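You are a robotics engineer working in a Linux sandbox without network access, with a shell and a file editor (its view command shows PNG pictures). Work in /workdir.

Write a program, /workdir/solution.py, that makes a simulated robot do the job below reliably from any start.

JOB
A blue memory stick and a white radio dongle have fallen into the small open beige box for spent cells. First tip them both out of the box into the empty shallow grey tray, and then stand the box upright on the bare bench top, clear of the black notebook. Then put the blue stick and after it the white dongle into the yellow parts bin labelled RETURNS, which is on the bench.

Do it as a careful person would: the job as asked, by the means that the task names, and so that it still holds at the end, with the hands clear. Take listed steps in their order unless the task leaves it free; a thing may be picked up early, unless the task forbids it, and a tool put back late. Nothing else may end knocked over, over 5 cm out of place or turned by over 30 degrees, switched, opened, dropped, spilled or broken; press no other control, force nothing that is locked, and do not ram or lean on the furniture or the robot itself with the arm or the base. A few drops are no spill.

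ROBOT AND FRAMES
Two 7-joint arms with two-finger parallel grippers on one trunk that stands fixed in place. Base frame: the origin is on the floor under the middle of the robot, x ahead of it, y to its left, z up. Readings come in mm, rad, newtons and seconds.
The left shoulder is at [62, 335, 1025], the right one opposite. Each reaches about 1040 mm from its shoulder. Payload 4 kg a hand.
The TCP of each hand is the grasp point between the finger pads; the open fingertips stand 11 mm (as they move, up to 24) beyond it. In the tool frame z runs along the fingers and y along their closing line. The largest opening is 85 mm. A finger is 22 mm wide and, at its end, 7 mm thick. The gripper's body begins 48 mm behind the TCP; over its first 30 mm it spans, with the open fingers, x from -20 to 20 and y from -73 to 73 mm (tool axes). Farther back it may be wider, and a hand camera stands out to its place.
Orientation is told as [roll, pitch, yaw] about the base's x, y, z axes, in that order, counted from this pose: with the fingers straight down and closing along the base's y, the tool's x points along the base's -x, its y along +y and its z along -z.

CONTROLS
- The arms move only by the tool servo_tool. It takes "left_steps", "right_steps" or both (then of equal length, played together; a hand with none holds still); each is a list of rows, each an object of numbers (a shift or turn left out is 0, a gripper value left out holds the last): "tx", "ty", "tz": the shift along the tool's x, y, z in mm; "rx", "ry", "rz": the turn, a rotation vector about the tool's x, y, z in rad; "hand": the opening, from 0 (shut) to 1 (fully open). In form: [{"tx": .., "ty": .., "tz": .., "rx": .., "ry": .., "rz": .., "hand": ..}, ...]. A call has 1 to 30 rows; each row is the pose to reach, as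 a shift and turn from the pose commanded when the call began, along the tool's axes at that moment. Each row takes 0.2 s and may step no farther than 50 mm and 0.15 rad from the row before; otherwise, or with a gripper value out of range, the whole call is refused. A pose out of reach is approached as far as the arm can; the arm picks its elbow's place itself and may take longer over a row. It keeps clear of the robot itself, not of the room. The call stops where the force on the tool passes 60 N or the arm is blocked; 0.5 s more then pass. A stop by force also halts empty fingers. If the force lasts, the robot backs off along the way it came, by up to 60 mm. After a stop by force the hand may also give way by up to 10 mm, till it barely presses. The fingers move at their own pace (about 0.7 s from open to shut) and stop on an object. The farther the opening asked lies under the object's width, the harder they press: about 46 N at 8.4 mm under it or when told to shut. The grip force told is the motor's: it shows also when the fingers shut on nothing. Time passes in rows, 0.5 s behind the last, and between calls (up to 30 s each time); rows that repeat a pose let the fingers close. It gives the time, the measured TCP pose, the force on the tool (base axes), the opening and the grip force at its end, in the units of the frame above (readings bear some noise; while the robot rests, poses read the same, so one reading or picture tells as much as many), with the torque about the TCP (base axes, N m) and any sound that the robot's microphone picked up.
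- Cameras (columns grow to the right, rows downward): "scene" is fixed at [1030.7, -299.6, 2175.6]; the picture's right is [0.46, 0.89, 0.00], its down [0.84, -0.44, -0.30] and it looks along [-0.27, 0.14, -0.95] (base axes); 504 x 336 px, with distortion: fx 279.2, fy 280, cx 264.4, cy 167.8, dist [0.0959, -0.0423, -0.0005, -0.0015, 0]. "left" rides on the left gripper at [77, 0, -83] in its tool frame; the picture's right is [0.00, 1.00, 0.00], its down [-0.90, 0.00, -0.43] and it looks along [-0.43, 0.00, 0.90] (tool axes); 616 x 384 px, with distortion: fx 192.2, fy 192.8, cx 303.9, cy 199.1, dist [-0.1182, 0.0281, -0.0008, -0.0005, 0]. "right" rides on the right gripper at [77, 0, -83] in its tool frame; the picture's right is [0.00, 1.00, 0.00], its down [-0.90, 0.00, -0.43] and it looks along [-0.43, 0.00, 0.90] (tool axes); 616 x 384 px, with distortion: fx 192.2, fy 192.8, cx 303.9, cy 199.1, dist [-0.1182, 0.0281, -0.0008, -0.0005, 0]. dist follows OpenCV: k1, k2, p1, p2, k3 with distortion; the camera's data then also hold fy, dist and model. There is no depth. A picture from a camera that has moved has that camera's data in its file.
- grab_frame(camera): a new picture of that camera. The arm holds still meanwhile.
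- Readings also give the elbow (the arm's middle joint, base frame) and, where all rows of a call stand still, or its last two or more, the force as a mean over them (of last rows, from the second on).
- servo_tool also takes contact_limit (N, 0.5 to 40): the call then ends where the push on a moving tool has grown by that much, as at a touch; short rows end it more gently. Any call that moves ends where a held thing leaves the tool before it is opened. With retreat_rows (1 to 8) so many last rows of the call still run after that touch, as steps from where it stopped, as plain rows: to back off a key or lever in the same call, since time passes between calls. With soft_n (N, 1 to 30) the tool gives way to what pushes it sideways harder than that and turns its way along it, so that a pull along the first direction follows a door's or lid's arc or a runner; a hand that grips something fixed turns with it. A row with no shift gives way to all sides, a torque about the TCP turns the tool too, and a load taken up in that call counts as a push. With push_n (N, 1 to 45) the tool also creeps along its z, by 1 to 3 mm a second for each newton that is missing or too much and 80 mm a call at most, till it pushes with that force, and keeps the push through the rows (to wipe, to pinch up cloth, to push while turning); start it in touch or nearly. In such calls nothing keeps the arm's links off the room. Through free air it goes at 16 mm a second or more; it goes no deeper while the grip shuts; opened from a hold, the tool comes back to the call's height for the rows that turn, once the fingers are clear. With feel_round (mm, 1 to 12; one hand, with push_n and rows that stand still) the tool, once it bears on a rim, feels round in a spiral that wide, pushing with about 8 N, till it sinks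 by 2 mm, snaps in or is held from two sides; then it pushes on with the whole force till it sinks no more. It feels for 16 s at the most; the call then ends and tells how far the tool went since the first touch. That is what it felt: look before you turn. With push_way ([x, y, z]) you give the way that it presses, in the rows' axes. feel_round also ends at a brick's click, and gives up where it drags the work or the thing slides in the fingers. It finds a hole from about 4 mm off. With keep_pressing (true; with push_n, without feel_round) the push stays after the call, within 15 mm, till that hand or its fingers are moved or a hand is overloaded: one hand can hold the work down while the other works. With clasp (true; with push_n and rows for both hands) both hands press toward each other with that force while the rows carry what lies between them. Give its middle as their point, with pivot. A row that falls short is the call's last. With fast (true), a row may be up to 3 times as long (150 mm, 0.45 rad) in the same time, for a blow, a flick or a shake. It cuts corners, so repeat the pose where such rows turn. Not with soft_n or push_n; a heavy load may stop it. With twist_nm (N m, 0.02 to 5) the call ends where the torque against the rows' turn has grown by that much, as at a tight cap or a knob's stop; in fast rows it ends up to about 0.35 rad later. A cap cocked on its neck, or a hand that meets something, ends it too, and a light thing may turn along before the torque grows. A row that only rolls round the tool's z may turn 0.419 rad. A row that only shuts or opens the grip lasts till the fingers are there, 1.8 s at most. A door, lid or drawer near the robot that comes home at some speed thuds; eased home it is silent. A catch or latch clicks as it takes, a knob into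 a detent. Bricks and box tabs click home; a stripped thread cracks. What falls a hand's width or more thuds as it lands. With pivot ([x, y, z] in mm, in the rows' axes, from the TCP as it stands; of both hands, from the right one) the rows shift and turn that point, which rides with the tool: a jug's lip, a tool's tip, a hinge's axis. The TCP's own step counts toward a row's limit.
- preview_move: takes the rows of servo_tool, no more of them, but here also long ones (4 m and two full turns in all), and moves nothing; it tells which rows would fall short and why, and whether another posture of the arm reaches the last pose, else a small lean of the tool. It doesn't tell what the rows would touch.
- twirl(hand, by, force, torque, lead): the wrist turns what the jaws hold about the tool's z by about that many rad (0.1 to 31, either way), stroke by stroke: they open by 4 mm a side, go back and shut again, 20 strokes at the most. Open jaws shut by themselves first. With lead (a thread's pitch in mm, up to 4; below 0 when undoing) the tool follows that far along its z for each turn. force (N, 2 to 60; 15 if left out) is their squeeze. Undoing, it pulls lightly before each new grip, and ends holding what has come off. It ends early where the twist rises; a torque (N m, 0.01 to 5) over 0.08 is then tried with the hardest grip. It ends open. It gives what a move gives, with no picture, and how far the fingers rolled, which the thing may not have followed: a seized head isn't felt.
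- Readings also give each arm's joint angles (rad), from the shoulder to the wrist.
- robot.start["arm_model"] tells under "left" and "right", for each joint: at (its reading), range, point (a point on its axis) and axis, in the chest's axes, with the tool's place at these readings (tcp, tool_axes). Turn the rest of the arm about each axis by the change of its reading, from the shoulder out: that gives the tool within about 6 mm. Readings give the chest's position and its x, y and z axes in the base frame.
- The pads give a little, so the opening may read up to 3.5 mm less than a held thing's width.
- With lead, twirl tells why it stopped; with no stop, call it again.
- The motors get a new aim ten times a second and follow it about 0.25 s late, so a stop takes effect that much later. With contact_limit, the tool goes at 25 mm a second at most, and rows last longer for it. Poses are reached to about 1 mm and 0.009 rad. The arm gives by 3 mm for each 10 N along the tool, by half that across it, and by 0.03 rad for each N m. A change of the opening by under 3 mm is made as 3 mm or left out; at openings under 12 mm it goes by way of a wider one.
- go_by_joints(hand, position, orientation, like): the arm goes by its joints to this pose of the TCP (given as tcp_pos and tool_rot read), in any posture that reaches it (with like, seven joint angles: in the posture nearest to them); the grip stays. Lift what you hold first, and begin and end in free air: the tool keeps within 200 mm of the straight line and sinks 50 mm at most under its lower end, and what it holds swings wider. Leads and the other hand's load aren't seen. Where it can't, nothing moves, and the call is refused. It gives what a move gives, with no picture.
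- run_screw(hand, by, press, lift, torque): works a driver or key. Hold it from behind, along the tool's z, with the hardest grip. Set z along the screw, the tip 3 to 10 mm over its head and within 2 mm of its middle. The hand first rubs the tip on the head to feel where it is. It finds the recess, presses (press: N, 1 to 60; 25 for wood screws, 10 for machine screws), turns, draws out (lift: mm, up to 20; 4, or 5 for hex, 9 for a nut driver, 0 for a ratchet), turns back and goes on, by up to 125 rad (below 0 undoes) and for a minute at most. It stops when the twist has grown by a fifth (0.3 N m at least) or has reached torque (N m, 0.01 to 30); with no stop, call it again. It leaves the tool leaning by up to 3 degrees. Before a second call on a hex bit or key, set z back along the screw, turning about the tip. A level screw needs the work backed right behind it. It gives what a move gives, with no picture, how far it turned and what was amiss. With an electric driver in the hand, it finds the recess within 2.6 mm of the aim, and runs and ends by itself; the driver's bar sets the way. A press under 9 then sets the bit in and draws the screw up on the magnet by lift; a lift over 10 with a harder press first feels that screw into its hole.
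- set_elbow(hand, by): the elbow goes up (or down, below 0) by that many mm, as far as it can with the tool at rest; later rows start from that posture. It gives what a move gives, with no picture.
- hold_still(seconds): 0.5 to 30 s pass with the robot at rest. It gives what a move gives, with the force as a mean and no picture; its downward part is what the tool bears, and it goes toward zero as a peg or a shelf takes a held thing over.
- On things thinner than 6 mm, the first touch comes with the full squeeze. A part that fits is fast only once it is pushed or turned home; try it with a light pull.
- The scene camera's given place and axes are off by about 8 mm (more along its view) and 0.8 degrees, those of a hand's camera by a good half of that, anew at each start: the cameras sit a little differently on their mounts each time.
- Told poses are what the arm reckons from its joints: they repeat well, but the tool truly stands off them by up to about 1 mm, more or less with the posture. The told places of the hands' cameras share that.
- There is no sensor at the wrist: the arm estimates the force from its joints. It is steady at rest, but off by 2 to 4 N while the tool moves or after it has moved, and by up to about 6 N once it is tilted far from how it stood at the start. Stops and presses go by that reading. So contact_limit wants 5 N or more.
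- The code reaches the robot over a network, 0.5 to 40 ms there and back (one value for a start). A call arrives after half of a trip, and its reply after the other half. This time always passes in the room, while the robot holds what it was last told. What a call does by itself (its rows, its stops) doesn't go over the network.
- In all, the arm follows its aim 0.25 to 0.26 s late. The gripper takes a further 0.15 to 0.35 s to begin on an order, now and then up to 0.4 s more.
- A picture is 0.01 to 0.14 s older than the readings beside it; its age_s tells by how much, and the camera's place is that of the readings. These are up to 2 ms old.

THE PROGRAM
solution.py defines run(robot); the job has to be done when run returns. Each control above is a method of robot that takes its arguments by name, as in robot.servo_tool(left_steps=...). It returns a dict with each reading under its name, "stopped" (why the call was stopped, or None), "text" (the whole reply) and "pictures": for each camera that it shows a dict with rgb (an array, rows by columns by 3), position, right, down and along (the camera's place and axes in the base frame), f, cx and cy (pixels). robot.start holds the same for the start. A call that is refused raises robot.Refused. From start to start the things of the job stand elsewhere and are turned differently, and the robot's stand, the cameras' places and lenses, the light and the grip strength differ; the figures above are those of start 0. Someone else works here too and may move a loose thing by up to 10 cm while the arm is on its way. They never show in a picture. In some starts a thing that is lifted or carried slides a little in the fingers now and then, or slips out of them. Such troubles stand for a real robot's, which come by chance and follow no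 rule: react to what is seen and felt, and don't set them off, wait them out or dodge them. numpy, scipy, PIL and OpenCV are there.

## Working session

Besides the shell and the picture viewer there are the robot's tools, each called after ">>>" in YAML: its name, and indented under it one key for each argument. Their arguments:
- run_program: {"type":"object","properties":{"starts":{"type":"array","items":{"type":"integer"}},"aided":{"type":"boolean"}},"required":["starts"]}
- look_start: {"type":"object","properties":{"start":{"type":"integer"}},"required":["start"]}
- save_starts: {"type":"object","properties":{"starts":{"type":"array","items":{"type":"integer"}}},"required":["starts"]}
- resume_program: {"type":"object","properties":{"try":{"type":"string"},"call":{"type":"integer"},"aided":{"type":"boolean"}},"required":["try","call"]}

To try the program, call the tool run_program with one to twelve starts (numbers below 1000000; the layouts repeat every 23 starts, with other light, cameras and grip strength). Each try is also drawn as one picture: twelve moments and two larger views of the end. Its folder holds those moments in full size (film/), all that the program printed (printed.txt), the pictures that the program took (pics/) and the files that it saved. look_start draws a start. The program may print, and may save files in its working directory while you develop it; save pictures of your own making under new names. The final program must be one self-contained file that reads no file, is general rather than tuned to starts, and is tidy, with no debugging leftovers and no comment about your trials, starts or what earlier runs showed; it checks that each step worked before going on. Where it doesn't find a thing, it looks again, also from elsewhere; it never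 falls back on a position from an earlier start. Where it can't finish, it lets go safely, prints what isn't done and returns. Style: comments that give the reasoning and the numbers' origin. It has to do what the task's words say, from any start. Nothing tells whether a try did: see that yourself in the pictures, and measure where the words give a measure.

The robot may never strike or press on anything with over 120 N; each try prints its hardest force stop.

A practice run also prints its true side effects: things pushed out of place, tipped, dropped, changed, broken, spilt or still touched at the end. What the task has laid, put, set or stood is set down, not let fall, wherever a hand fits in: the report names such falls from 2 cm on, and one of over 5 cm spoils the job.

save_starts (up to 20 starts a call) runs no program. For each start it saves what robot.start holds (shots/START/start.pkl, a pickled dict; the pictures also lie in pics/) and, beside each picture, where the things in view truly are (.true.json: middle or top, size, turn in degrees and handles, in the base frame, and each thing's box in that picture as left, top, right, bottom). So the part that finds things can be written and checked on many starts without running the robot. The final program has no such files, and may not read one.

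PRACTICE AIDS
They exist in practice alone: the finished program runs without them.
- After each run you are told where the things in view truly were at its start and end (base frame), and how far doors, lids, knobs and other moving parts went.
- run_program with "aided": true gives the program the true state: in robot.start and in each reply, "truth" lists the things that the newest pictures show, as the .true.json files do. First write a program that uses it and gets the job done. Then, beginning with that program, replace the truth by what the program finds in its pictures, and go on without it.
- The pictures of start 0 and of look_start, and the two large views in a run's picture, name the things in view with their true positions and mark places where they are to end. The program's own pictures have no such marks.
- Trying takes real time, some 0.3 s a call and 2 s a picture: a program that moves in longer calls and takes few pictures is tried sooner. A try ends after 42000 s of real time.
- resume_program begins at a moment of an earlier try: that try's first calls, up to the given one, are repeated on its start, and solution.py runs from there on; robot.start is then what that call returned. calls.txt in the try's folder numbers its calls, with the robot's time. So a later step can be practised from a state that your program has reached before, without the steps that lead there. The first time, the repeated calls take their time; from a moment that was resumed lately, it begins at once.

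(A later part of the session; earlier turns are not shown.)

```bash
cd /workdir && cat build.sh && wc -l src/*.py && cat src/a_base.py src/c_motion.py
```

```text
#!/bin/bash
cd /workdir; cat src/[a-i]_*.py src/z_spy.py > solution.py; python3 -m py_compile solution.py && python3 -m pyflakes solution.py 2>/dev/null; wc -l solution.py
  114 src/a_base.py
  128 src/aided.py
  257 src/c_motion.py
   40 src/d_plan.py
  130 src/e_camera.py
  246 src/f_things.py
  142 src/g_items.py
  520 src/h_job.py
   39 src/z_spy.py
 1616 total
import copy
import itertools

import cv2
import numpy as np
from scipy import fft, ndimage, optimize
from scipy.spatial.transform import Rotation

# ---------------------------------------------------------------------------------------------
# The things, in mm. A thing's frame lies in the middle of its foot (stick and dongle: in the
# middle of the plastic body), with x along its length and z up.
# ---------------------------------------------------------------------------------------------
BOX = np.array([90.0, 70.0, 60.0])
TRAY = np.array([120.0, 90.0, 14.0])
BIN = np.array([235.0, 150.0, 125.0])
NOTEBOOK = np.array([210.0, 155.0, 13.0])
BODY = {"stick": np.array([40.0, 18.0, 8.0]), "dongle": np.array([38.0, 19.0, 9.0])}
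PLUG = {"stick": np.array([12.0, 12.0, 4.5]), "dongle": np.array([7.0, 12.0, 4.5])}     # at +x
TRAY_FLOOR, TRAY_WALL = 4.0, 2.5            # thicknesses
BOX_FLOOR = 4.0
BIN_FLOOR, BIN_WALL = 4.0, 8.0              # the wall is reckoned with its ribs
BIN_FRONT = 68.0                            # height of the low, labelled end (at -x)
BIN_LEDGE = 16.0                            # the hanging ledge on the high end reaches in so far

# ---------------------------------------------------------------------------------------------
# The robot
# ---------------------------------------------------------------------------------------------
SIDE = {"left": 1.0, "right": -1.0}
SHOULDER = {hand: np.array([62.0, 335.0 * side, 1025.0]) for hand, side in SIDE.items()}
WRIST_BACK = 310.0      # from the TCP back to the wrist's bending joint (arm_model)
UPPER_ARM, FOREARM = 421.0, 314.0           # on from there to the shoulder (arm_model)
ARM_REACH = 722.0       # both together, less a little bend
FULL_OPEN = 85.0
FINGER = np.array([22.0, 7.5])              # a fingertip's width and thickness


# ---------------------------------------------------------------------------------------------
# Poses are 4 x 4 matrices; angles are in degrees.
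# ---------------------------------------------------------------------------------------------
def frame(position=(0, 0, 0), axes=np.eye(3)):
    pose = np.eye(4)
    pose[:3, :3], pose[:3, 3] = axes, position
    return pose


def shift(x=0.0, y=0.0, z=0.0):
    return frame((x, y, z))


def turn(axis, degrees):
    return frame(axes=Rotation.from_euler(axis, degrees, degrees=True).as_matrix())


def nudge(six):
    """The pose of a shift (mm) and a rotation vector (rad)."""
    return frame(six[:3], cv2.Rodrigues(np.asarray(six[3:], float))[0])


def six_of(pose):
    return np.r_[pose[:3, 3], Rotation.from_matrix(pose[:3, :3]).as_rotvec()]


def inverse(pose):
    return frame(-pose[:3, :3].T @ pose[:3, 3], pose[:3, :3].T)


def apply(pose, points):
    return np.asarray(points, float) @ pose[:3, :3].T + pose[:3, 3]


def level(x, y, z, yaw=0.0):
    return shift(x, y, z) @ turn("z", yaw)


def yaw_of(pose):
    return np.degrees(np.arctan2(pose[1, 0], pose[0, 0]))


def apart(a, b):
    """Distance (mm) and angle (degrees) between two poses."""
    six = six_of(inverse(a) @ b)
    return np.linalg.norm(six[:3]), np.degrees(np.linalg.norm(six[3:]))


def wrap(degrees, period=360.0):
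    return (degrees + period / 2) % period - period / 2


DOWN = frame(axes=np.diag([-1.0, 1.0, -1.0]))       # the tool with its fingers straight down


def tool(position, yaw, pitch=0.0):
    """A tool pose. With a pitch above 0 the fingers swing under the camera, which rises."""
    return level(*position, yaw) @ turn("y", pitch) @ DOWN


def corners(size, middle=(0, 0, 0)):
    signs = np.array([[x, y, z] for x in (-1, 1) for y in (-1, 1) for z in (-1, 1)])
    return signs * np.asarray(size) / 2 + middle


def skin(size, middle=(0, 0, 0), gap=8.0):
    """Points all over the faces of a block."""
    axes = [np.linspace(-s / 2, s / 2, int(np.ceil(s / gap)) + 1) for s in size]
    points = np.stack(np.meshgrid(*axes), -1).reshape(-1, 3)
    return points[(np.abs(points) >= np.asarray(size) / 2 - 1e-6).any(1)] + middle


class Trouble(Exception):
    """A step can't be done; the text tells why."""


class Setback(Trouble):
    """One try at a step has failed, and another may begin with a fresh look."""


# ---------------------------------------------------------------------------------------------
# Room for the hand
# ---------------------------------------------------------------------------------------------
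def tip_length(opening):
    """How far the fingertips stand beyond the TCP: they swing on 57 mm links, from 11 mm when
    open to 24 mm when nearly shut."""
    return min(24.3, np.sqrt(57.15 ** 2 - (opening / 2 - 4.9) ** 2) - 32.0)


def hand_points(opening):
    """Points on the outside of hand and wrist in the tool frame, measured from side views."""
    tip, half = tip_length(opening), opening / 2
    parts = []
    for side in (-1, 1):
        parts.append(skin((*FINGER, 37), (0, side * (half + FINGER[1] / 2), tip - 18.5)))
        # The outer link runs from the finger's root out to the knuckle.
        root, knuckle = (half + 24, tip - 44), (63 + 0.125 * opening, -72)
        for y, z in np.linspace(root, knuckle, 9):
            parts.append([[x, side * y, z] for x in (-14, 0, 14)])
        parts.append([[x, side * y, -82] for x in (-14, 14) for y in (45, 58)])
    parts.append(skin((40, 76, 52), (0, 0, -74), 19))                    # palm
    parts.append(skin((22, 30, 40), (-45, 0, -101)))                     # block facing the camera
    parts.append(apply(shift(80, 0, -98) @ turn("y", -25), skin((27, 28, 27), gap=7)))  # camera
    parts.append(skin((45, 92, 28), (63, 0, -162), 16))                  # housing on the wrist
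    angles = np.radians(np.arange(0, 360, 30))
    for back, radius in [(b, 39) for b in range(100, 240, 20)] + [(b, 55) for b in (260, 310, 350)]:
        parts.append(np.c_[radius * np.cos(angles), radius * np.sin(angles), np.full(12, -back)])
    return np.vstack(parts)


def block(pose, size, foot=(0, 0, 0)):
    """An obstacle: a block that stands at `foot` in the frame `pose`."""
    return inverse(pose @ shift(*foot) @ shift(z=size[2] / 2)), np.asarray(size) / 2


def walls(pose, size, thickness):
    length, width, height = size
    x, y = (length - thickness) / 2, (width - thickness) / 2
    return ([block(pose, (length, thickness, height), (0, s * y, 0)) for s in (-1, 1)]
            + [block(pose, (thickness, width, height), (s * x, 0, 0)) for s in (-1, 1)])


def bin_walls(pose):
    return walls(pose, BIN, BIN_WALL)[:2] + [
        block(pose, (BIN_WALL, BIN[1], BIN_FRONT), ((BIN_WALL - BIN[0]) / 2, 0, 0)),
        block(pose, (BIN_LEDGE, BIN[1], BIN[2]), ((BIN[0] - BIN_LEDGE) / 2, 0, 0))]


def gaps(points, blocks):
    """Each point's distance from the nearest block, below 0 inside one."""
    nearest = np.full(np.shape(points)[:-1], np.inf)
    for into, half in blocks:
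        beyond = np.abs(apply(into, points)) - half
        outside = np.linalg.norm(np.maximum(beyond, 0), axis=-1)
        nearest = np.minimum(nearest, outside + np.minimum(beyond.max(-1), 0))
    return nearest


def clearances(poses, points, blocks):
    """For each pose, the least gap between the points that ride on it and the blocks."""
    poses = np.asarray(poses)
    placed = points @ poses[:, :3, :3].transpose(0, 2, 1) + poses[:, None, :3, 3]
    return gaps(placed, blocks).min(1)


# ---------------------------------------------------------------------------------------------
# Moving the arms
# ---------------------------------------------------------------------------------------------
ROW_MM, ROW_DEGREES = 35.0, 7.0     # a row may step 50 mm and 8.6 degrees
CALL_ROWS = 30


def swing_and_yaw(pose):
    """Splits a tool's orientation into a yaw and, after it, a lean (rotation vector)."""
    fingers = pose[:3, 2]
    axis = np.cross([0, 0, -1.0], fingers)
    sine = np.linalg.norm(axis)
    swing = axis * np.arctan2(sine, -fingers[2]) / max(sine, 1e-9)
    return swing, yaw_of(nudge(np.r_[0, 0, 0, -swing]) @ pose @ DOWN)


def wrist_offset(hand, pose):
    return pose[:3, 3] - WRIST_BACK * pose[:3, 2] - SHOULDER[hand]


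def within_reach(hand, pose):
    """The pose, drawn in level toward the shoulder as far as the arm's length demands."""
    offset = wrist_offset(hand, pose)
    radius = np.hypot(*offset[:2])
    excess = radius - np.sqrt(max(ARM_REACH ** 2 - offset[2] ** 2, 0))
    return shift(*(-offset[:2] / radius * max(excess, 0))) @ pose


def posture(hand, pose):
    """The joint angles (rad) that give this pose with the elbow at its highest."""
    offset = wrist_offset(hand, pose)
    heading = np.arctan2(offset[1], offset[0])
    cosine = (offset @ offset - UPPER_ARM ** 2 - FOREARM ** 2) / (2 * UPPER_ARM * FOREARM)
    bend = np.arccos(np.clip(cosine, -1, 1))
    lean = (np.arctan2(np.hypot(*offset[:2]), offset[2])
            - np.arctan2(FOREARM * np.sin(bend), UPPER_ARM + FOREARM * np.cos(bend)))
    wrist = Rotation.from_euler("ZY", [heading, lean + bend]).as_matrix().T @ pose[:3, :3]
    twist, roll = np.arctan2(wrist[1, 2], wrist[0, 2]), np.arctan2(-wrist[2, 1], wrist[2, 0])
    side = SIDE[hand]
    return np.array([-side * heading, lean, 0, bend, side * twist,
                     np.arccos(np.clip(wrist[2, 2], -1, 1)), side * roll])


def leeway(hand, poses):
    """How far (rad) all joints stay from their ends (arm_model) in these poses. The wrist may
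    bend either way; the joints before and after its bend then differ by half a turn."""
    angles = np.abs([posture(hand, pose) for pose in poses])
    rolls = angles[:, [4, 6]]
    turning = 3.05 - np.minimum(rolls.max(1), np.pi - rolls.min(1))
    return min(turning.min(), 2.04 - angles[:, 5].max(),
               2.53 - angles[:, 3].max(), angles[:, 3].min() - 0.2)


def line(start, end, step=ROW_MM, angle=ROW_DEGREES):
    """Rows from start (left out) to end: straight, and turning the short way."""
    six = six_of(inverse(start) @ end)
    distance, degrees = apart(start, end)
    count = int(np.ceil(max(distance / step, degrees / angle, 1e-6)))
    return [start @ nudge(six * k / count) for k in range(1, count + 1)]


def chain(poses, step=ROW_MM, angle=ROW_DEGREES):
    return [row for a, b in zip(poses, poses[1:]) for row in line(a, b, step, angle)]


class Arms:
    """The robot's readings and its moves, in poses of the base frame."""

    def __init__(self, robot):
        self.robot = robot
        self.readings = robot.start

    def pose(self, hand):
        axes = Rotation.from_euler("xyz", self.readings[hand + "_tool_rot"]).as_matrix()
        return frame(self.readings[hand + "_tcp_pos"], axes) @ DOWN

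    def opening(self, hand):
        return float(np.clip(self.readings[hand + "_grip_width"], 0, FULL_OPEN))

    def _sixes(self, hand, poses):
        """The poses as shifts and turns from the tool's own. The turns run on past half a turn,
        since the robot goes from row to row by their difference."""
        back, sixes = inverse(self.pose(hand)), [np.zeros(6)]
        for pose in poses:
            six = six_of(back @ pose)
            other = six[3:] * (1 - 2 * np.pi / max(np.linalg.norm(six[3:]), 1e-9))
            six[3:] = min(six[3:], other, key=lambda v: np.linalg.norm(v - sixes[-1][3:]))
            sixes.append(six)
        return sixes

    @staticmethod
    def _steps(hand, sixes):
        names = ("tx", "ty", "tz", "rx", "ry", "rz")
        return {hand + "_steps": [dict(zip(names, map(float, six))) for six in sixes]}

    def can_follow(self, hand, rows):
        """Asks the robot whether every row is in reach. A preview takes long rows, too."""
        sixes = self._sixes(hand, rows)
        picked = np.unique(np.linspace(1, len(rows), CALL_ROWS).round().astype(int))
        try:
            reply = self.robot.preview_move(**self._steps(hand, [sixes[k] for k in picked]))
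        except self.robot.Refused:
            return False
        return "fall short" not in reply["text"]

    def follow(self, hand, rows, **options):
        """Runs the rows and one more at rest; gives the reason if the robot stopped early."""
        rows = list(rows) + [rows[-1]]
        while rows:
            sixes, steps, done = self._sixes(hand, rows), [], 0
            for a, b in zip(sixes, sixes[1:]):
                size = max(np.linalg.norm((b - a)[:3]) / 49, np.linalg.norm((b - a)[3:]) / 0.148)
                parts = list(np.linspace(a, b, int(size) + 2)[1:])
                if steps and len(steps) + len(parts) > CALL_ROWS:
                    break
                steps, done = steps + parts, done + 1
            rows = rows[done:]
            self.readings = self.robot.servo_tool(**self._steps(hand, steps), **options)
            if self.readings["stopped"]:
                return self.readings["stopped"]
        return None

    def straight(self, hand, goal, step=ROW_MM, **options):
        return self.follow(hand, line(self.pose(hand), goal, step), **options)

    def grip(self, hand, opening):
        """Drives the fingers toward an opening (mm) and gives the one that they reach."""
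        row = {"hand": float(np.clip(opening / FULL_OPEN, 0, 1))}
        self.readings = self.robot.servo_tool(**{hand + "_steps": [row, row]})
        return self.opening(hand)

    def by_joints(self, hand, goal):
        """Goes to a pose in free air and brings the elbow up, wherever it has drifted."""
        self.readings = self.robot.go_by_joints(
            hand=hand, position=goal[:3, 3].tolist(), like=posture(hand, goal).tolist(),
            orientation=Rotation.from_matrix((goal @ DOWN)[:3, :3]).as_euler("xyz").tolist())

    def wound_yaws(self, hand, pose):
        """The yaws at which the last joint can give this orientation, the likelier first. That
        joint turns 350 degrees; its gap lies where the camera faces the shoulder."""
        offset = wrist_offset(hand, pose)
        middle = np.degrees(np.arctan2(offset[1], offset[0])) + 180 * SIDE[hand]
        off = wrap(swing_and_yaw(pose)[1] - middle)
        return [middle + off] + ([middle + off - 360 * np.sign(off)] if abs(off) > 150 else [])

    def wound_yaw_now(self, hand):
        pose = self.pose(hand)
        offset = wrist_offset(hand, pose)
        last_joint = np.degrees(self.readings[hand + "_joint angles"][6])
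        expected = np.degrees(np.arctan2(offset[1], offset[0])) + SIDE[hand] * (180 - last_joint)
        return expected + wrap(swing_and_yaw(pose)[1] - expected)

    def ways(self, hand, goal):
        """Ways to the goal, as rows: straight first, then over ever higher cruising levels."""
        start = self.pose(hand)
        (swing0, _), (swing1, _) = swing_and_yaw(start), swing_and_yaw(goal)
        yaw0 = self.wound_yaw_now(hand)
        for yaw1 in sorted(self.wound_yaws(hand, goal), key=lambda yaw: abs(yaw - yaw0)):
            top = max(start[2, 3], goal[2, 3])
            for height in [None] + [top + rise for rise in (0, 40, 80, 130, 180)]:
                a, b = start[:3, 3].copy(), goal[:3, 3].copy()
                if height is not None:
                    a[2] = b[2] = height
                turning = abs(yaw1 - yaw0) + np.degrees(np.linalg.norm(swing1 - swing0))
                count = int(np.ceil(max(np.linalg.norm(b - a) / ROW_MM, turning / ROW_DEGREES, 1)))
                cruise = []
                for t in np.linspace(0, 1, count + 1):
                    lean = nudge(np.r_[a + t * (b - a), swing0 + t * (swing1 - swing0)])
                    pose = lean @ turn("z", yaw0 + t * (yaw1 - yaw0)) @ DOWN
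                    cruise.append(pose if height is None else within_reach(hand, pose))
                marks = [start] + [pose for pose in cruise if min(
                    sum(apart(pose, start)), sum(apart(pose, goal))) > 0.5] + [goal]
                yield chain(marks, ROW_MM + 5, ROW_DEGREES + 0.8)

    def route(self, hand, goal, points, blocks, then=(), margin=15.0):
        """The first way to the goal that keeps the points off the blocks and that the arm can
        follow, with the rows `then` after it; None if there is none."""
        start = self.pose(hand)
        # Where the way begins or ends near a block, it need only keep that much room.
        ends = [min(margin, *clearances([start, goal], points, [b]) - 2.0) for b in blocks]
        asked = 0
        for rows in self.ways(hand, goal):
            dense = chain([start] + rows, 12.0, 4.0)
            if all(clearances(dense, points, [b]).min() >= end for b, end in zip(blocks, ends)):
                if self.can_follow(hand, rows + list(then)):
                    return rows
                asked += 1
                if asked == 4:
                    break
        return None
```

```bash
cd /workdir && cat src/h_job.py
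```

```text
# ---------------------------------------------------------------------------------------------
# Moving about the bench and keeping track of the things on it
# ---------------------------------------------------------------------------------------------
SIZES = {"box": BOX, "tray": TRAY, "bin": BIN, "notebook": NOTEBOOK}
FINDERS = {"box": find_box, "tray": find_tray, "bin": find_bin}
CAMERA = np.array([77.0, 0.0, -83.0])       # a hand camera's place in the tool frame
REST = {hand: tool((430, 470 * side, 1160), 60 * side) for hand, side in SIDE.items()}
RIM_GLOW = 1.0      # the tray's bright rim seems this much higher than it is
TOUCH = 7.0         # N; the force reading is off by up to 4 N while the arm moves
BUMP = 12.0         # N; ends a move that should touch nothing


def outside_of(name):
    """Points all over a thing that a hand may hold; a plug may be at either end of an item."""
    if name == "box":
        return skin(BOX, (0, 0, BOX[2] / 2), 15)
    return skin(BODY[name] + [2 * PLUG[name][0], 0, 0])


class Workplace(Arms):
    """What is known of the bench, and the moves and looks that rest on it."""

    def __init__(self, robot):
        super().__init__(robot)
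        self.mounts = {}        # by hand: the camera's pose in the tool frame
        self.bench = 900.0      # height of the bench top; a usual one until it is measured
        self.bare = None        # the map of the bare bench
        self.places = {}        # by name: where a thing was last known to be
        self.loads = {}         # by hand: the held thing's name and its pose in the tool frame

    def bench_top(self):
        return [block(level(600, 0, self.bench - 100), (2000, 3000, 100))]

    def standing(self, but=()):
        """The things that stand on the bench."""
        but = [*but, *(name for name, _ in self.loads.values())]
        return [block(pose, SIZES[name]) for name, pose in self.places.items()
                if name in SIZES and name not in but]

    def clutter(self):
        """Behind tray and notebook the bench is crowded: with cases and packs of up to 60 mm,
        and from 190 mm farther on with an antenna of 225 mm."""
        edge = 15 + max(apply(self.places[name], corners(SIZES[name]))[:, 0].max()
                        for name in ("tray", "notebook"))
        return [block(level(edge + gap + 300, 0, self.bench), (600, 3000, height))
                for gap, height in ((0, 60), (175, 230))]

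    def other_hand(self, hand):
        """The other hand with its load, and its wrist, with 20 mm to spare."""
        other, = SIDE.keys() - {hand}
        points, blocks = self.bulk(other), []
        for part in (points[points[:, 2] > -180], points[points[:, 2] <= -180]):
            middle = (part.min(0) + part.max(0)) / 2
            blocks.append(solid(self.pose(other) @ shift(*middle), np.ptp(part, axis=0) + 40))
        return blocks

    def obstacles(self, hand):
        return self.bench_top() + self.standing() + self.other_hand(hand)

    def bulk(self, hand):
        """Points on the hand and on what it holds, in the tool frame."""
        points = [hand_points(self.opening(hand))]
        if hand in self.loads:
            name, held = self.loads[hand]
            points.append(apply(held, outside_of(name)))
        return np.vstack(points)

    def drive(self, hand, rows, **options):
        """Follows the rows and makes sure of the load. Tells whether a touch ended them."""
        start = self.pose(hand)
        stopped = self.follow(hand, rows, **options) or ""
        if hand in self.loads:
            name, held = self.loads[hand]
            narrowest = BOX[1] if name == "box" else BODY[name][2]
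            if "left the tool" in stopped or self.opening(hand) < narrowest - 4.5:
                # Unless the robot felt it go, it fell before the move began.
                self.places[name] = (self.pose(hand) if stopped else start) @ held
                del self.loads[hand]
                raise Setback(f"the {name} slipped out of the fingers")
        if stopped and "contact_limit" not in options:
            raise Setback(f"the {hand} arm was stopped: {stopped}")
        if not stopped and max(apart(self.pose(hand), rows[-1])) > 4:
            raise Setback(f"the {hand} arm fell short of its aim")
        return bool(stopped)

    def slide(self, hand, goal, step=12.0, **options):
        return self.drive(hand, line(self.pose(hand), goal, step), **options)

    def go(self, hand, goal, then=(), avoid=()):
        """Goes to the goal, if there is a free way and the arm can go on through `then`."""
        blocks = self.obstacles(hand) + list(avoid)
        rows = self.route(hand, goal, self.bulk(hand), blocks, chain([goal, *then]))
        if rows is not None:
            self.drive(hand, rows)
        return rows is not None

    def rest(self, hand):
        """Takes an empty hand straight up until it is over everything, and then to its side."""
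        if apart(self.pose(hand), REST[hand])[0] > 5:
            rise = self.bench + 240 - self.pose(hand)[2, 3]
            if rise > 5:
                self.straight(hand, within_reach(hand, shift(z=rise) @ self.pose(hand)))
            self.by_joints(hand, REST[hand])

    def shot(self, hand):
        picture = self.robot.grab_frame(camera=hand)["pictures"][hand]
        return picture, self.pose(hand), self.opening(hand)

    def view(self, hand, picture, pose, opening):
        view = View(picture, pose @ self.mounts[hand])
        view.hide_hand(pose, opening)
        if hand in self.loads:
            name, held = self.loads[hand]
            view.hide(apply(pose @ held, outside_of(name)), 6)
        return view

    def look(self, hand):
        return self.view(hand, *self.shot(hand))

    def look_down(self, hand, place, height, offsets):
        """Views from `height` above a place on the bench, with the camera set back and aside by
        each of the offsets. Where the hand has no room there, they are taken from higher up."""
        now, points = swing_and_yaw(self.pose(hand))[1], self.bulk(hand)
        turns = sorted(range(-180, 180, 30), key=abs)
        for rise, turned in itertools.product((0, 35, 70, 120), turns):
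            over = level(*place[:2], self.bench + height + rise, now + turned) @ DOWN
            poses = [within_reach(hand, over @ shift(x, y) @ shift(*-CAMERA)) for x, y in offsets]
            room = clearances(chain([poses[0], *poses]), points, self.obstacles(hand)).min()
            if room > 20 and leeway(hand, poses) > 0.15 and self.go(hand, poses[0], poses[1:]):
                views = [self.look(hand)]
                for pose in poses[1:]:
                    self.slide(hand, pose, ROW_MM)
                    views.append(self.look(hand))
                return views
        raise Setback(f"the {hand} arm finds no way to a place from which to look")

    def locate(self, name, hand):
        """Finds the box, the tray or the bin afresh: round its last place, else from higher up
        and farther round. What is found off to the side gets another look from above. Gives the
        last views."""
        height = SIZES[name][2] + 180
        close = height, [(0.1 * height, -35), (0.1 * height, 35)], 140
        wide = 330, [(90, -130), (90, 130), (-40, 0)], 280
        for height, offsets, half in (close, wide, close, wide, close):
            last = self.places[name][:2, 3]
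            SPY.tag = name
            views = self.look_down(hand, last, height, offsets)
            pose = FINDERS[name](views, self.bench, last, np.array([half, half]))
            check(name, pose)
            if pose is not None:
                self.places[name] = pose
                if half == close[2] and np.hypot(*(pose[:2, 3] - last)) < 50:
                    return views
        raise Trouble(f"I can't find the {name}")

    def bin_seems_moved(self, views):
        seen, _, area = fit_bin(views, [self.places["bin"]])
        dbg("binfit", area, *apart(seen, self.places["bin"]))
        return area > 3000 and max(apart(seen, self.places["bin"])) > 6

    def survey(self):
        """Looks over the bench with both hands, and from other places if a thing stays unseen."""
        shots = {hand: [] for hand in SIDE}
        for hand in SIDE:
            self.by_joints(hand, REST[hand])
        for ahead, wider in ((0, 0), (70, 110)):
            for hand, side in SIDE.items():
                # Four yaws show the bench from all sides and give the calibration four backgrounds.
                for x, y, yaw, pitch in ((500, 170, 0, -5), (520, 290, 90, 0),
                                         (470, 200, 180, 10), (500, 50, 255, 0)):
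                    place = (x + ahead, 30 + side * (y + wider), 1130)
                    SPY.tag = "survey"
                    if self.go(hand, within_reach(hand, tool(place, side * yaw, pitch))):
                        shots[hand].append(self.shot(hand))
                self.rest(hand)
            if all(self.mount_camera(hand, shots[hand]) for hand in SIDE) and self.map_bench(
                    [self.view(hand, *shot) for hand in SIDE for shot in shots[hand]]):
                return
        missing = ", ".join(name for name in SIZES if name not in self.places)
        raise Trouble(f"I can't make out these things: {missing}")

    def mount_camera(self, hand, shots):
        if len(shots) < 3:
            return False
        picture, pose, _ = shots[0]
        axes = Rotation.from_matrix(np.transpose([picture[k] for k in ("right", "down", "along")]))
        told = inverse(pose) @ frame(picture["position"], axes.as_matrix())
        self.mounts[hand], score = calibrate([shot[0] for shot in shots], told)
        dbg("mount", hand, score)
        return score > 0.3      # about 0.6 when it has found the gripper, 0.15 when not

    def map_bench(self, views):
        """Searches the part of the bench that the arms can work on; tells whether all is there."""
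        middle, half = np.array([520.0, 0.0]), np.array([220.0, 600.0])
        self.bench, self.places = bench_height(views, middle, half - [50, 200]), {}
        for name, find in (("tray", find_tray), ("bin", find_bin), ("box", find_box),
                           ("notebook", find_notebook)):
            pose = find(views, self.bench, middle, half)
            check(name, pose)
            if pose is None:
                return False
            self.places[name] = pose
            if name == "tray":
                self.bench = pose[2, 3] - RIM_GLOW
            elif name == "box":     # it stands on the notebook or near it
                middle, half = pose[:2, 3], np.array([170.0, 170.0])
        self.bare = bare_bench(views, self.bench, self.places["notebook"])
        return True


# ---------------------------------------------------------------------------------------------
# The job. The left hand works the box, and the right one the stick and the dongle.
# ---------------------------------------------------------------------------------------------
# The course of a pour: the box's tilt, the height of its lowest point over the bench (the tray's
# rim is at 14), and how far its lip stays short of the aim. Between 90 and 128 degrees the items
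# slide out; then the box draws back from whatever may still lean on its lip.
POUR = [(75, 45, 20), (90, 20, 30), (108, 18, 32), (128, 18, 32),
        (128, 25, 42), (122, 55, 42), (80, 60, 20)]


def pouring(aim, twist, tilt, height, short):
    """The box's pose in a pour along the x axis of `aim`. Twisted on its own axis, it pours over
    a corner of its rim, which funnels both items to one spot."""
    lip = np.array([BOX[0] / 2 - 3, -np.sign(twist) * (BOX[1] / 2 - 3), BOX[2]])
    tipped = turn("y", tilt) @ turn("z", twist) @ shift(*-lip)
    lowest = apply(tipped, corners(BOX - [4, 4, 0], (0, 0, BOX[2] / 2)))[:, 2].min()
    return aim @ shift(-short, 0, height - lowest) @ tipped


class Job(Workplace):

    def __init__(self, robot):
        super().__init__(robot)
        self.poured = False

    def persist(self, step, *arguments):
        """Tries a step up to five times. After a setback the empty hands go back to their rest."""
        for _ in range(5):
            try:
                return step(*arguments)
            except Setback as setback:
                print(f"Setback: {setback}.", SPY.n)
                for hand in SIDE.keys() - self.loads.keys():
                    self.rest(hand)
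        raise Trouble("five tries at it have failed")

    # ----- the box -----

    def take_box(self):
        """Takes the box by its long walls. The hand comes in aslant from behind, so that it is
        still above the bench when the box is tipped by 128 degrees."""
        self.grip("left", FULL_OPEN)
        self.locate("box", "left")
        box, blocks = self.places["box"], self.bench_top() + self.standing(["box"])
        for pitch, flip in itertools.product((-50, -48, -46, -44, -42, -35, -20), (0, 180)):
            grasp = box @ turn("z", flip) @ tool((-14, 0, 38), 0, pitch)
            before, lifted = shift(z=25) @ grasp @ shift(z=-55), shift(z=32) @ grasp
            if (clearances([before, grasp], self.bulk("left"), blocks).min() > 6
                    and leeway("left", [before, grasp]) > 0.02
                    and self.go("left", before, [grasp, lifted])):
                break
        else:
            raise Setback("the left hand finds no way to the box")
        SPY.tag = "boxpre"
        # The rim shows at a grazing angle from here, but well enough to tell if it has been moved.
        seen, score = fit_rim([self.look("left")], BOX, box)
        dbg("pre", pitch, score, apart(seen, box)[0])
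        if score < 0.35 or apart(seen, box)[0] > 9:
            raise Setback("the box is no longer where it was")
        bumped = self.slide("left", grasp, contact_limit=BUMP)
        if bumped or abs(self.grip("left", BOX[1] - 20) - BOX[1]) > 4:
            self.release_box()
            raise Setback("the fingers missed the box")
        self.loads["left"] = "box", inverse(grasp) @ box @ turn("z", flip)
        self.slide("left", lifted)

    def held_box(self):
        """Looks how the box sits in the fingers by now; gives the tool's pose in its frame."""
        tool_pose, held = self.pose("left"), self.loads["left"][1]
        SPY.tag = "held"
        seen, score = fit_back_wall(self.look("left"), tool_pose @ held)
        check_held(seen, score, apart(seen, tool_pose @ held))
        # The fit is good to about 3 mm; less than that is no slide.
        if score > 0.55 and apart(seen, tool_pose @ held)[0] > 3:
            self.loads["left"] = "box", inverse(tool_pose) @ seen
        return inverse(self.loads["left"][1])

    def release_box(self):
        self.loads.pop("left", None)
        self.grip("left", FULL_OPEN)
        self.straight("left", shift(z=25) @ self.pose("left") @ shift(z=-55), 12)

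    def plan_pours(self, grip):
        """Aims and twists for a pour, the best first: along the tray and at its middle, with room
        for the box and the hand, and leeway in the joints."""
        tray, points, plans = self.places["tray"], self.bulk("left"), []
        blocks = self.standing(["tray"]) + self.clutter()
        for heading, twist in itertools.product(range(20, 251, 10), (-38, -24, 24, 38)):
            for ahead, aside in ((0, 0), (12, 0), (6, -13), (6, 13)):
                aim = level(*tray[:2, 3], self.bench, heading) @ shift(ahead, aside)
                poses = [pouring(aim, twist, *stage) @ grip for stage in POUR]
                ease = leeway("left", poses)
                room = clearances(poses[:5], points, blocks).min() if ease > 0.04 else 0
                if room > 5:
                    cost = (abs(wrap(heading - yaw_of(tray), 180)) / 2 + 38 - abs(twist)
                            + 2 * np.hypot(ahead, aside)
                            + 3 * max(20 - room, 0) + 100 * max(0.3 - ease, 0))
                    plans.append((cost, aim, twist))
                if room > 20 or ease < -0.1:
                    break
        dbg("plans", len(plans), min([p[0] for p in plans], default=0))
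        return [plan[1:] for plan in sorted(plans, key=lambda plan: plan[0])]

    def pour(self):
        self.held_box()
        if self.bin_seems_moved(self.locate("tray", "left")):
            self.locate("bin", "left")
        grip = self.held_box()
        for aim, twist in self.plan_pours(grip)[:12]:
            poses = [pouring(aim, twist, *stage) @ grip for stage in POUR]
            if self.go("left", poses[0], poses[1:], self.clutter()):
                break
        else:
            raise Setback("the left hand finds no way to pour into the tray")
        self.aim = aim
        dbg("pour", yaw_of(aim) % 360, twist, wrap(yaw_of(aim) - yaw_of(self.places["tray"]), 180), apply(inverse(aim), self.places["tray"][:3, 3])[:2], leeway("left", poses))
        for last, stage in zip(POUR, POUR[1:]):
            self.poured = stage[0] > 90 or self.poured
            # While the items slide, the box turns by 1.5 degrees a row: they come out gently.
            grip, angle = self.held_box(), 1.5 if stage[0] > last[0] >= 90 else 4.0
            marks = [pouring(aim, twist, *between) @ grip
                     for between in np.linspace(last, stage, 4)[1:]]
            self.drive("left", chain([self.pose("left"), *marks], 6, angle))

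    def carry_box_aside(self):
        """Brings the box over a bare part of the bench; gives the pose in which it is to stand."""
        grip, (plane, room) = self.held_box(), self.bare
        spots, room = plane[::12, ::12].reshape(-1, 3), room[::12, ::12].ravel()
        points, blocks, plans = self.bulk("left"), self.standing() + self.clutter(), []
        room = np.minimum(room, gaps(spots, blocks))
        # The box's corners lie 57 mm from its middle.
        for spot, spot_room in zip(spots[room > 60], room[room > 60]):
            for yaw in range(-45, 46, 15):
                stand = level(*spot[:2], self.bench, yaw)
                ease = leeway("left", [stand @ grip, shift(z=40) @ stand @ grip])
                hand_room = clearances([stand @ grip], points, blocks)[0]
                if hand_room > 10 and ease > 0.08:
                    merit = (min(spot_room, 100) + min(hand_room, 40) / 2 + 60 * min(ease, 0.3)
                             - 0.1 * abs(yaw) - 0.03 * apart(stand, self.pose("left"))[0])
                    plans.append((merit, stand))
        for _, stand in sorted(plans, key=lambda plan: -plan[0])[:8]:
            if self.go("left", shift(z=40) @ stand @ grip, [stand @ grip], self.clutter()):
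                dbg("spot", stand[:3, 3], yaw_of(stand), len(plans))
                return stand
        raise Setback("the left hand finds no bare place for the box")

    def tip_out(self):
        if not self.poured:
            if "left" not in self.loads:
                self.take_box()
            self.pour()
        if "left" in self.loads:
            self.carry_box_aside()
        found = self.items_in_tray()
        for name, pose in found.items(): dbg("landed", name, apply(inverse(self.aim), pose[:3, 3]), wrap(yaw_of(pose) - yaw_of(self.aim), 180))
        if len(found) < 2:
            self.poured = False
            raise Setback("stick and dongle are not both in the tray")

    def stand_box(self):
        if "left" not in self.loads:
            self.take_box()
        stand = self.carry_box_aside()
        self.slide("left", shift(z=20) @ stand @ self.held_box())
        grip = self.held_box()
        touched = self.slide("left", shift(z=-12) @ stand @ grip, 1.5, contact_limit=TOUCH)
        self.places["box"] = self.pose("left") @ inverse(grip)
        dbg("down", touched, self.places["box"][2, 3] - self.bench)
        if not touched:
            raise Setback("the box has not met the bench")
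        self.release_box()
        self.locate("box", "left")
        box, notebook = self.places["box"], block(self.places["notebook"], NOTEBOOK)
        if abs(box[2, 3] - self.bench) > 6 or clearances([box], outside_of("box"), [notebook]) < 15:
            raise Setback("the box does not stand clear on the bare bench")
        self.rest("left")

    # ----- the stick and the dongle -----

    def items_in_tray(self):
        """Four close views from all round show how the items lie, and the tray exactly."""
        for _ in range(3):
            last = self.places["tray"][:2, 3]
            SPY.tag = "items"
            views = self.look_down("right", last, 140, [(60, 0), (10, 65), (-35, 0), (10, -65)])
            tray = find_tray(views, self.bench, last, np.array([30, 30]))
            check("tray", tray)
            if tray is not None:
                self.places["tray"], self.bench = tray, tray[2, 3] - RIM_GLOW
                found = find_items(views, tray @ shift(z=TRAY_FLOOR - RIM_GLOW), TRAY[:2] / 2)
                for name in BODY: check(name, found.get(name))
                self.places.update(found)
                return found
            self.locate("tray", "right")
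        raise Setback("the tray does not show in the close views")

    def items_in_bin(self):
        """Both views are taken from over the bin's floor, so that its walls hide none of it."""
        bin_pose = self.places["bin"]
        SPY.tag = "inbin"
        views = self.look_down("right", bin_pose[:2, 3], 265, [(55, -25), (40, 30)])
        found = find_items(views, bin_pose @ shift(z=BIN_FLOOR), BIN[:2] / 2 - BIN_WALL)
        for name in BODY: check(name, found.get(name))
        self.places.update(found)
        return found

    def pinch(self, name, found, ground):
        """Picks an item up between the fingertips."""
        blocks = walls(self.places["tray"] @ shift(z=-RIM_GLOW), TRAY, TRAY_WALL)
        blocks += [solid(pose, BODY[other]) for other, pose in found.items() if other != name]
        around = self.standing(["tray"])
        for merit, room, pinch, opening, width in pinches(name, found[name], ground, blocks)[:40]:
            if room < 0:
                continue
            self.grip("right", opening)
            now = self.pose("right")
            for grasp in sorted([pinch, pinch @ turn("z", 180)], key=lambda g: apart(g, now)[1]):
                above = shift(z=35) @ grasp
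                if (clearances([grasp], hand_points(opening), around)[0] > 8
                        and leeway("right", [above, grasp]) > 0.03 and self.go("right", above, [grasp])):
                    dbg("pinch", name, merit, room, opening, width)
                    return self.close_on(name, found[name], grasp, opening, width)
        raise Setback(f"the fingers have no room at the {name}")

    def close_on(self, name, item, grasp, opening, width):
        self.slide("right", shift(z=16) @ grasp)
        if self.slide("right", grasp, 2.0, contact_limit=TOUCH):
            dbg("touch", self.pose("right")[2, 3] - grasp[2, 3])
            if self.pose("right")[2, 3] - grasp[2, 3] > 2:
                raise Setback(f"a finger came down on something beside the {name}")
            self.straight("right", shift(z=2) @ self.pose("right"))
        grasp = self.pose("right")
        reached = self.grip("right", 0)
        dbg("closed", reached)
        if reached < BODY[name][2] - 4:
            self.grip("right", opening)
            raise Setback(f"the fingers missed the {name}")
        self.loads["right"] = name, inverse(grasp) @ item
        self.slide("right", shift(z=35) @ grasp, 10)

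    def go_over_bin(self):
        """Goes over the place in the bin where the hand has most room, and gives its pose down
        there. The hand is wider than the bin and its camera stands far out, so it fits in only
        when it is turned askew and pitched a little."""
        bin_pose, blocks = self.places["bin"], bin_walls(self.places["bin"])
        if self.loads["right"][0] == "dongle":
            blocks.append(solid(self.places["stick"], BODY["stick"] + [30, 10, 20]))
        points = np.vstack([self.bulk("right"), hand_points(self.opening("right") + 8)])
        points, poses = points[points[:, 2] > -135], []
        for yaw, pitch in itertools.product((50, 65, 115, 130, 230, 245, 295, 310), (8, 14)):
            height = BIN_FLOOR - apply(tool((0, 0, 0), yaw, pitch), points)[:, 2].min()
            poses += [bin_pose @ tool((x, y, height), yaw, pitch)
                      for x in range(-60, 61, 20) for y in range(-30, 31, 5)]
        room = np.concatenate([clearances(some, points, blocks) for some in np.split(np.array(poses), 16)])
        for k in np.argsort(-room)[:60]:
            down, above = poses[k], shift(z=140) @ poses[k]
            if room[k] > 2 and leeway("right", [above, down]) > 0.05 and self.go("right", above, [down]):
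                dbg("place", room[k], six_of(inverse(bin_pose) @ down @ DOWN))
                return down
        raise Setback("the hand finds no way into the bin")

    def lay_in_bin(self):
        name, held = self.loads["right"]
        down = self.go_over_bin()
        SPY.tag = "overbin"
        if self.bin_seems_moved([self.look("right")]):
            self.locate("bin", "right")
            down = self.go_over_bin()
        above = self.pose("right")
        bumped = self.slide("right", shift(z=22) @ down, 10, contact_limit=BUMP)
        if bumped or not self.slide("right", shift(z=-12) @ down, 1.5, contact_limit=TOUCH):
            self.slide("right", above)
            self.locate("bin", "right")
            raise Setback(f"the {name} has not reached the bin's floor")
        dbg("down", self.pose("right")[2, 3] - down[2, 3])
        self.places[name] = self.pose("right") @ held
        del self.loads["right"]
        self.grip("right", self.opening("right") + 8)
        self.slide("right", above, 15)

    def put_in_bin(self, name):
        if "right" not in self.loads:
            self.grip("right", FULL_OPEN)
            self.locate("bin", "right")
            found = self.items_in_tray()
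            if name not in found:
                raise Trouble(f"I can't find the {name}")
            self.pinch(name, found, self.bench + TRAY_FLOOR)
        self.lay_in_bin()
        self.grip("right", FULL_OPEN)
        if name not in self.items_in_bin():
            raise Trouble(f"the {name} does not show in the bin")


def run(robot):
    job = Job(robot)
    try:
        job.persist(job.survey)
        job.persist(job.tip_out)
        job.persist(job.stand_box)
        job.persist(job.put_in_bin, "stick")
        job.persist(job.put_in_bin, "dongle")
        job.rest("right")
        print("done")
    except (Trouble, robot.Refused) as trouble:
        print("NOT DONE", SPY.n, trouble)
        SPY.tag = "end"
        for camera in ("scene", "left", "right"): robot.grab_frame(camera=camera)
```

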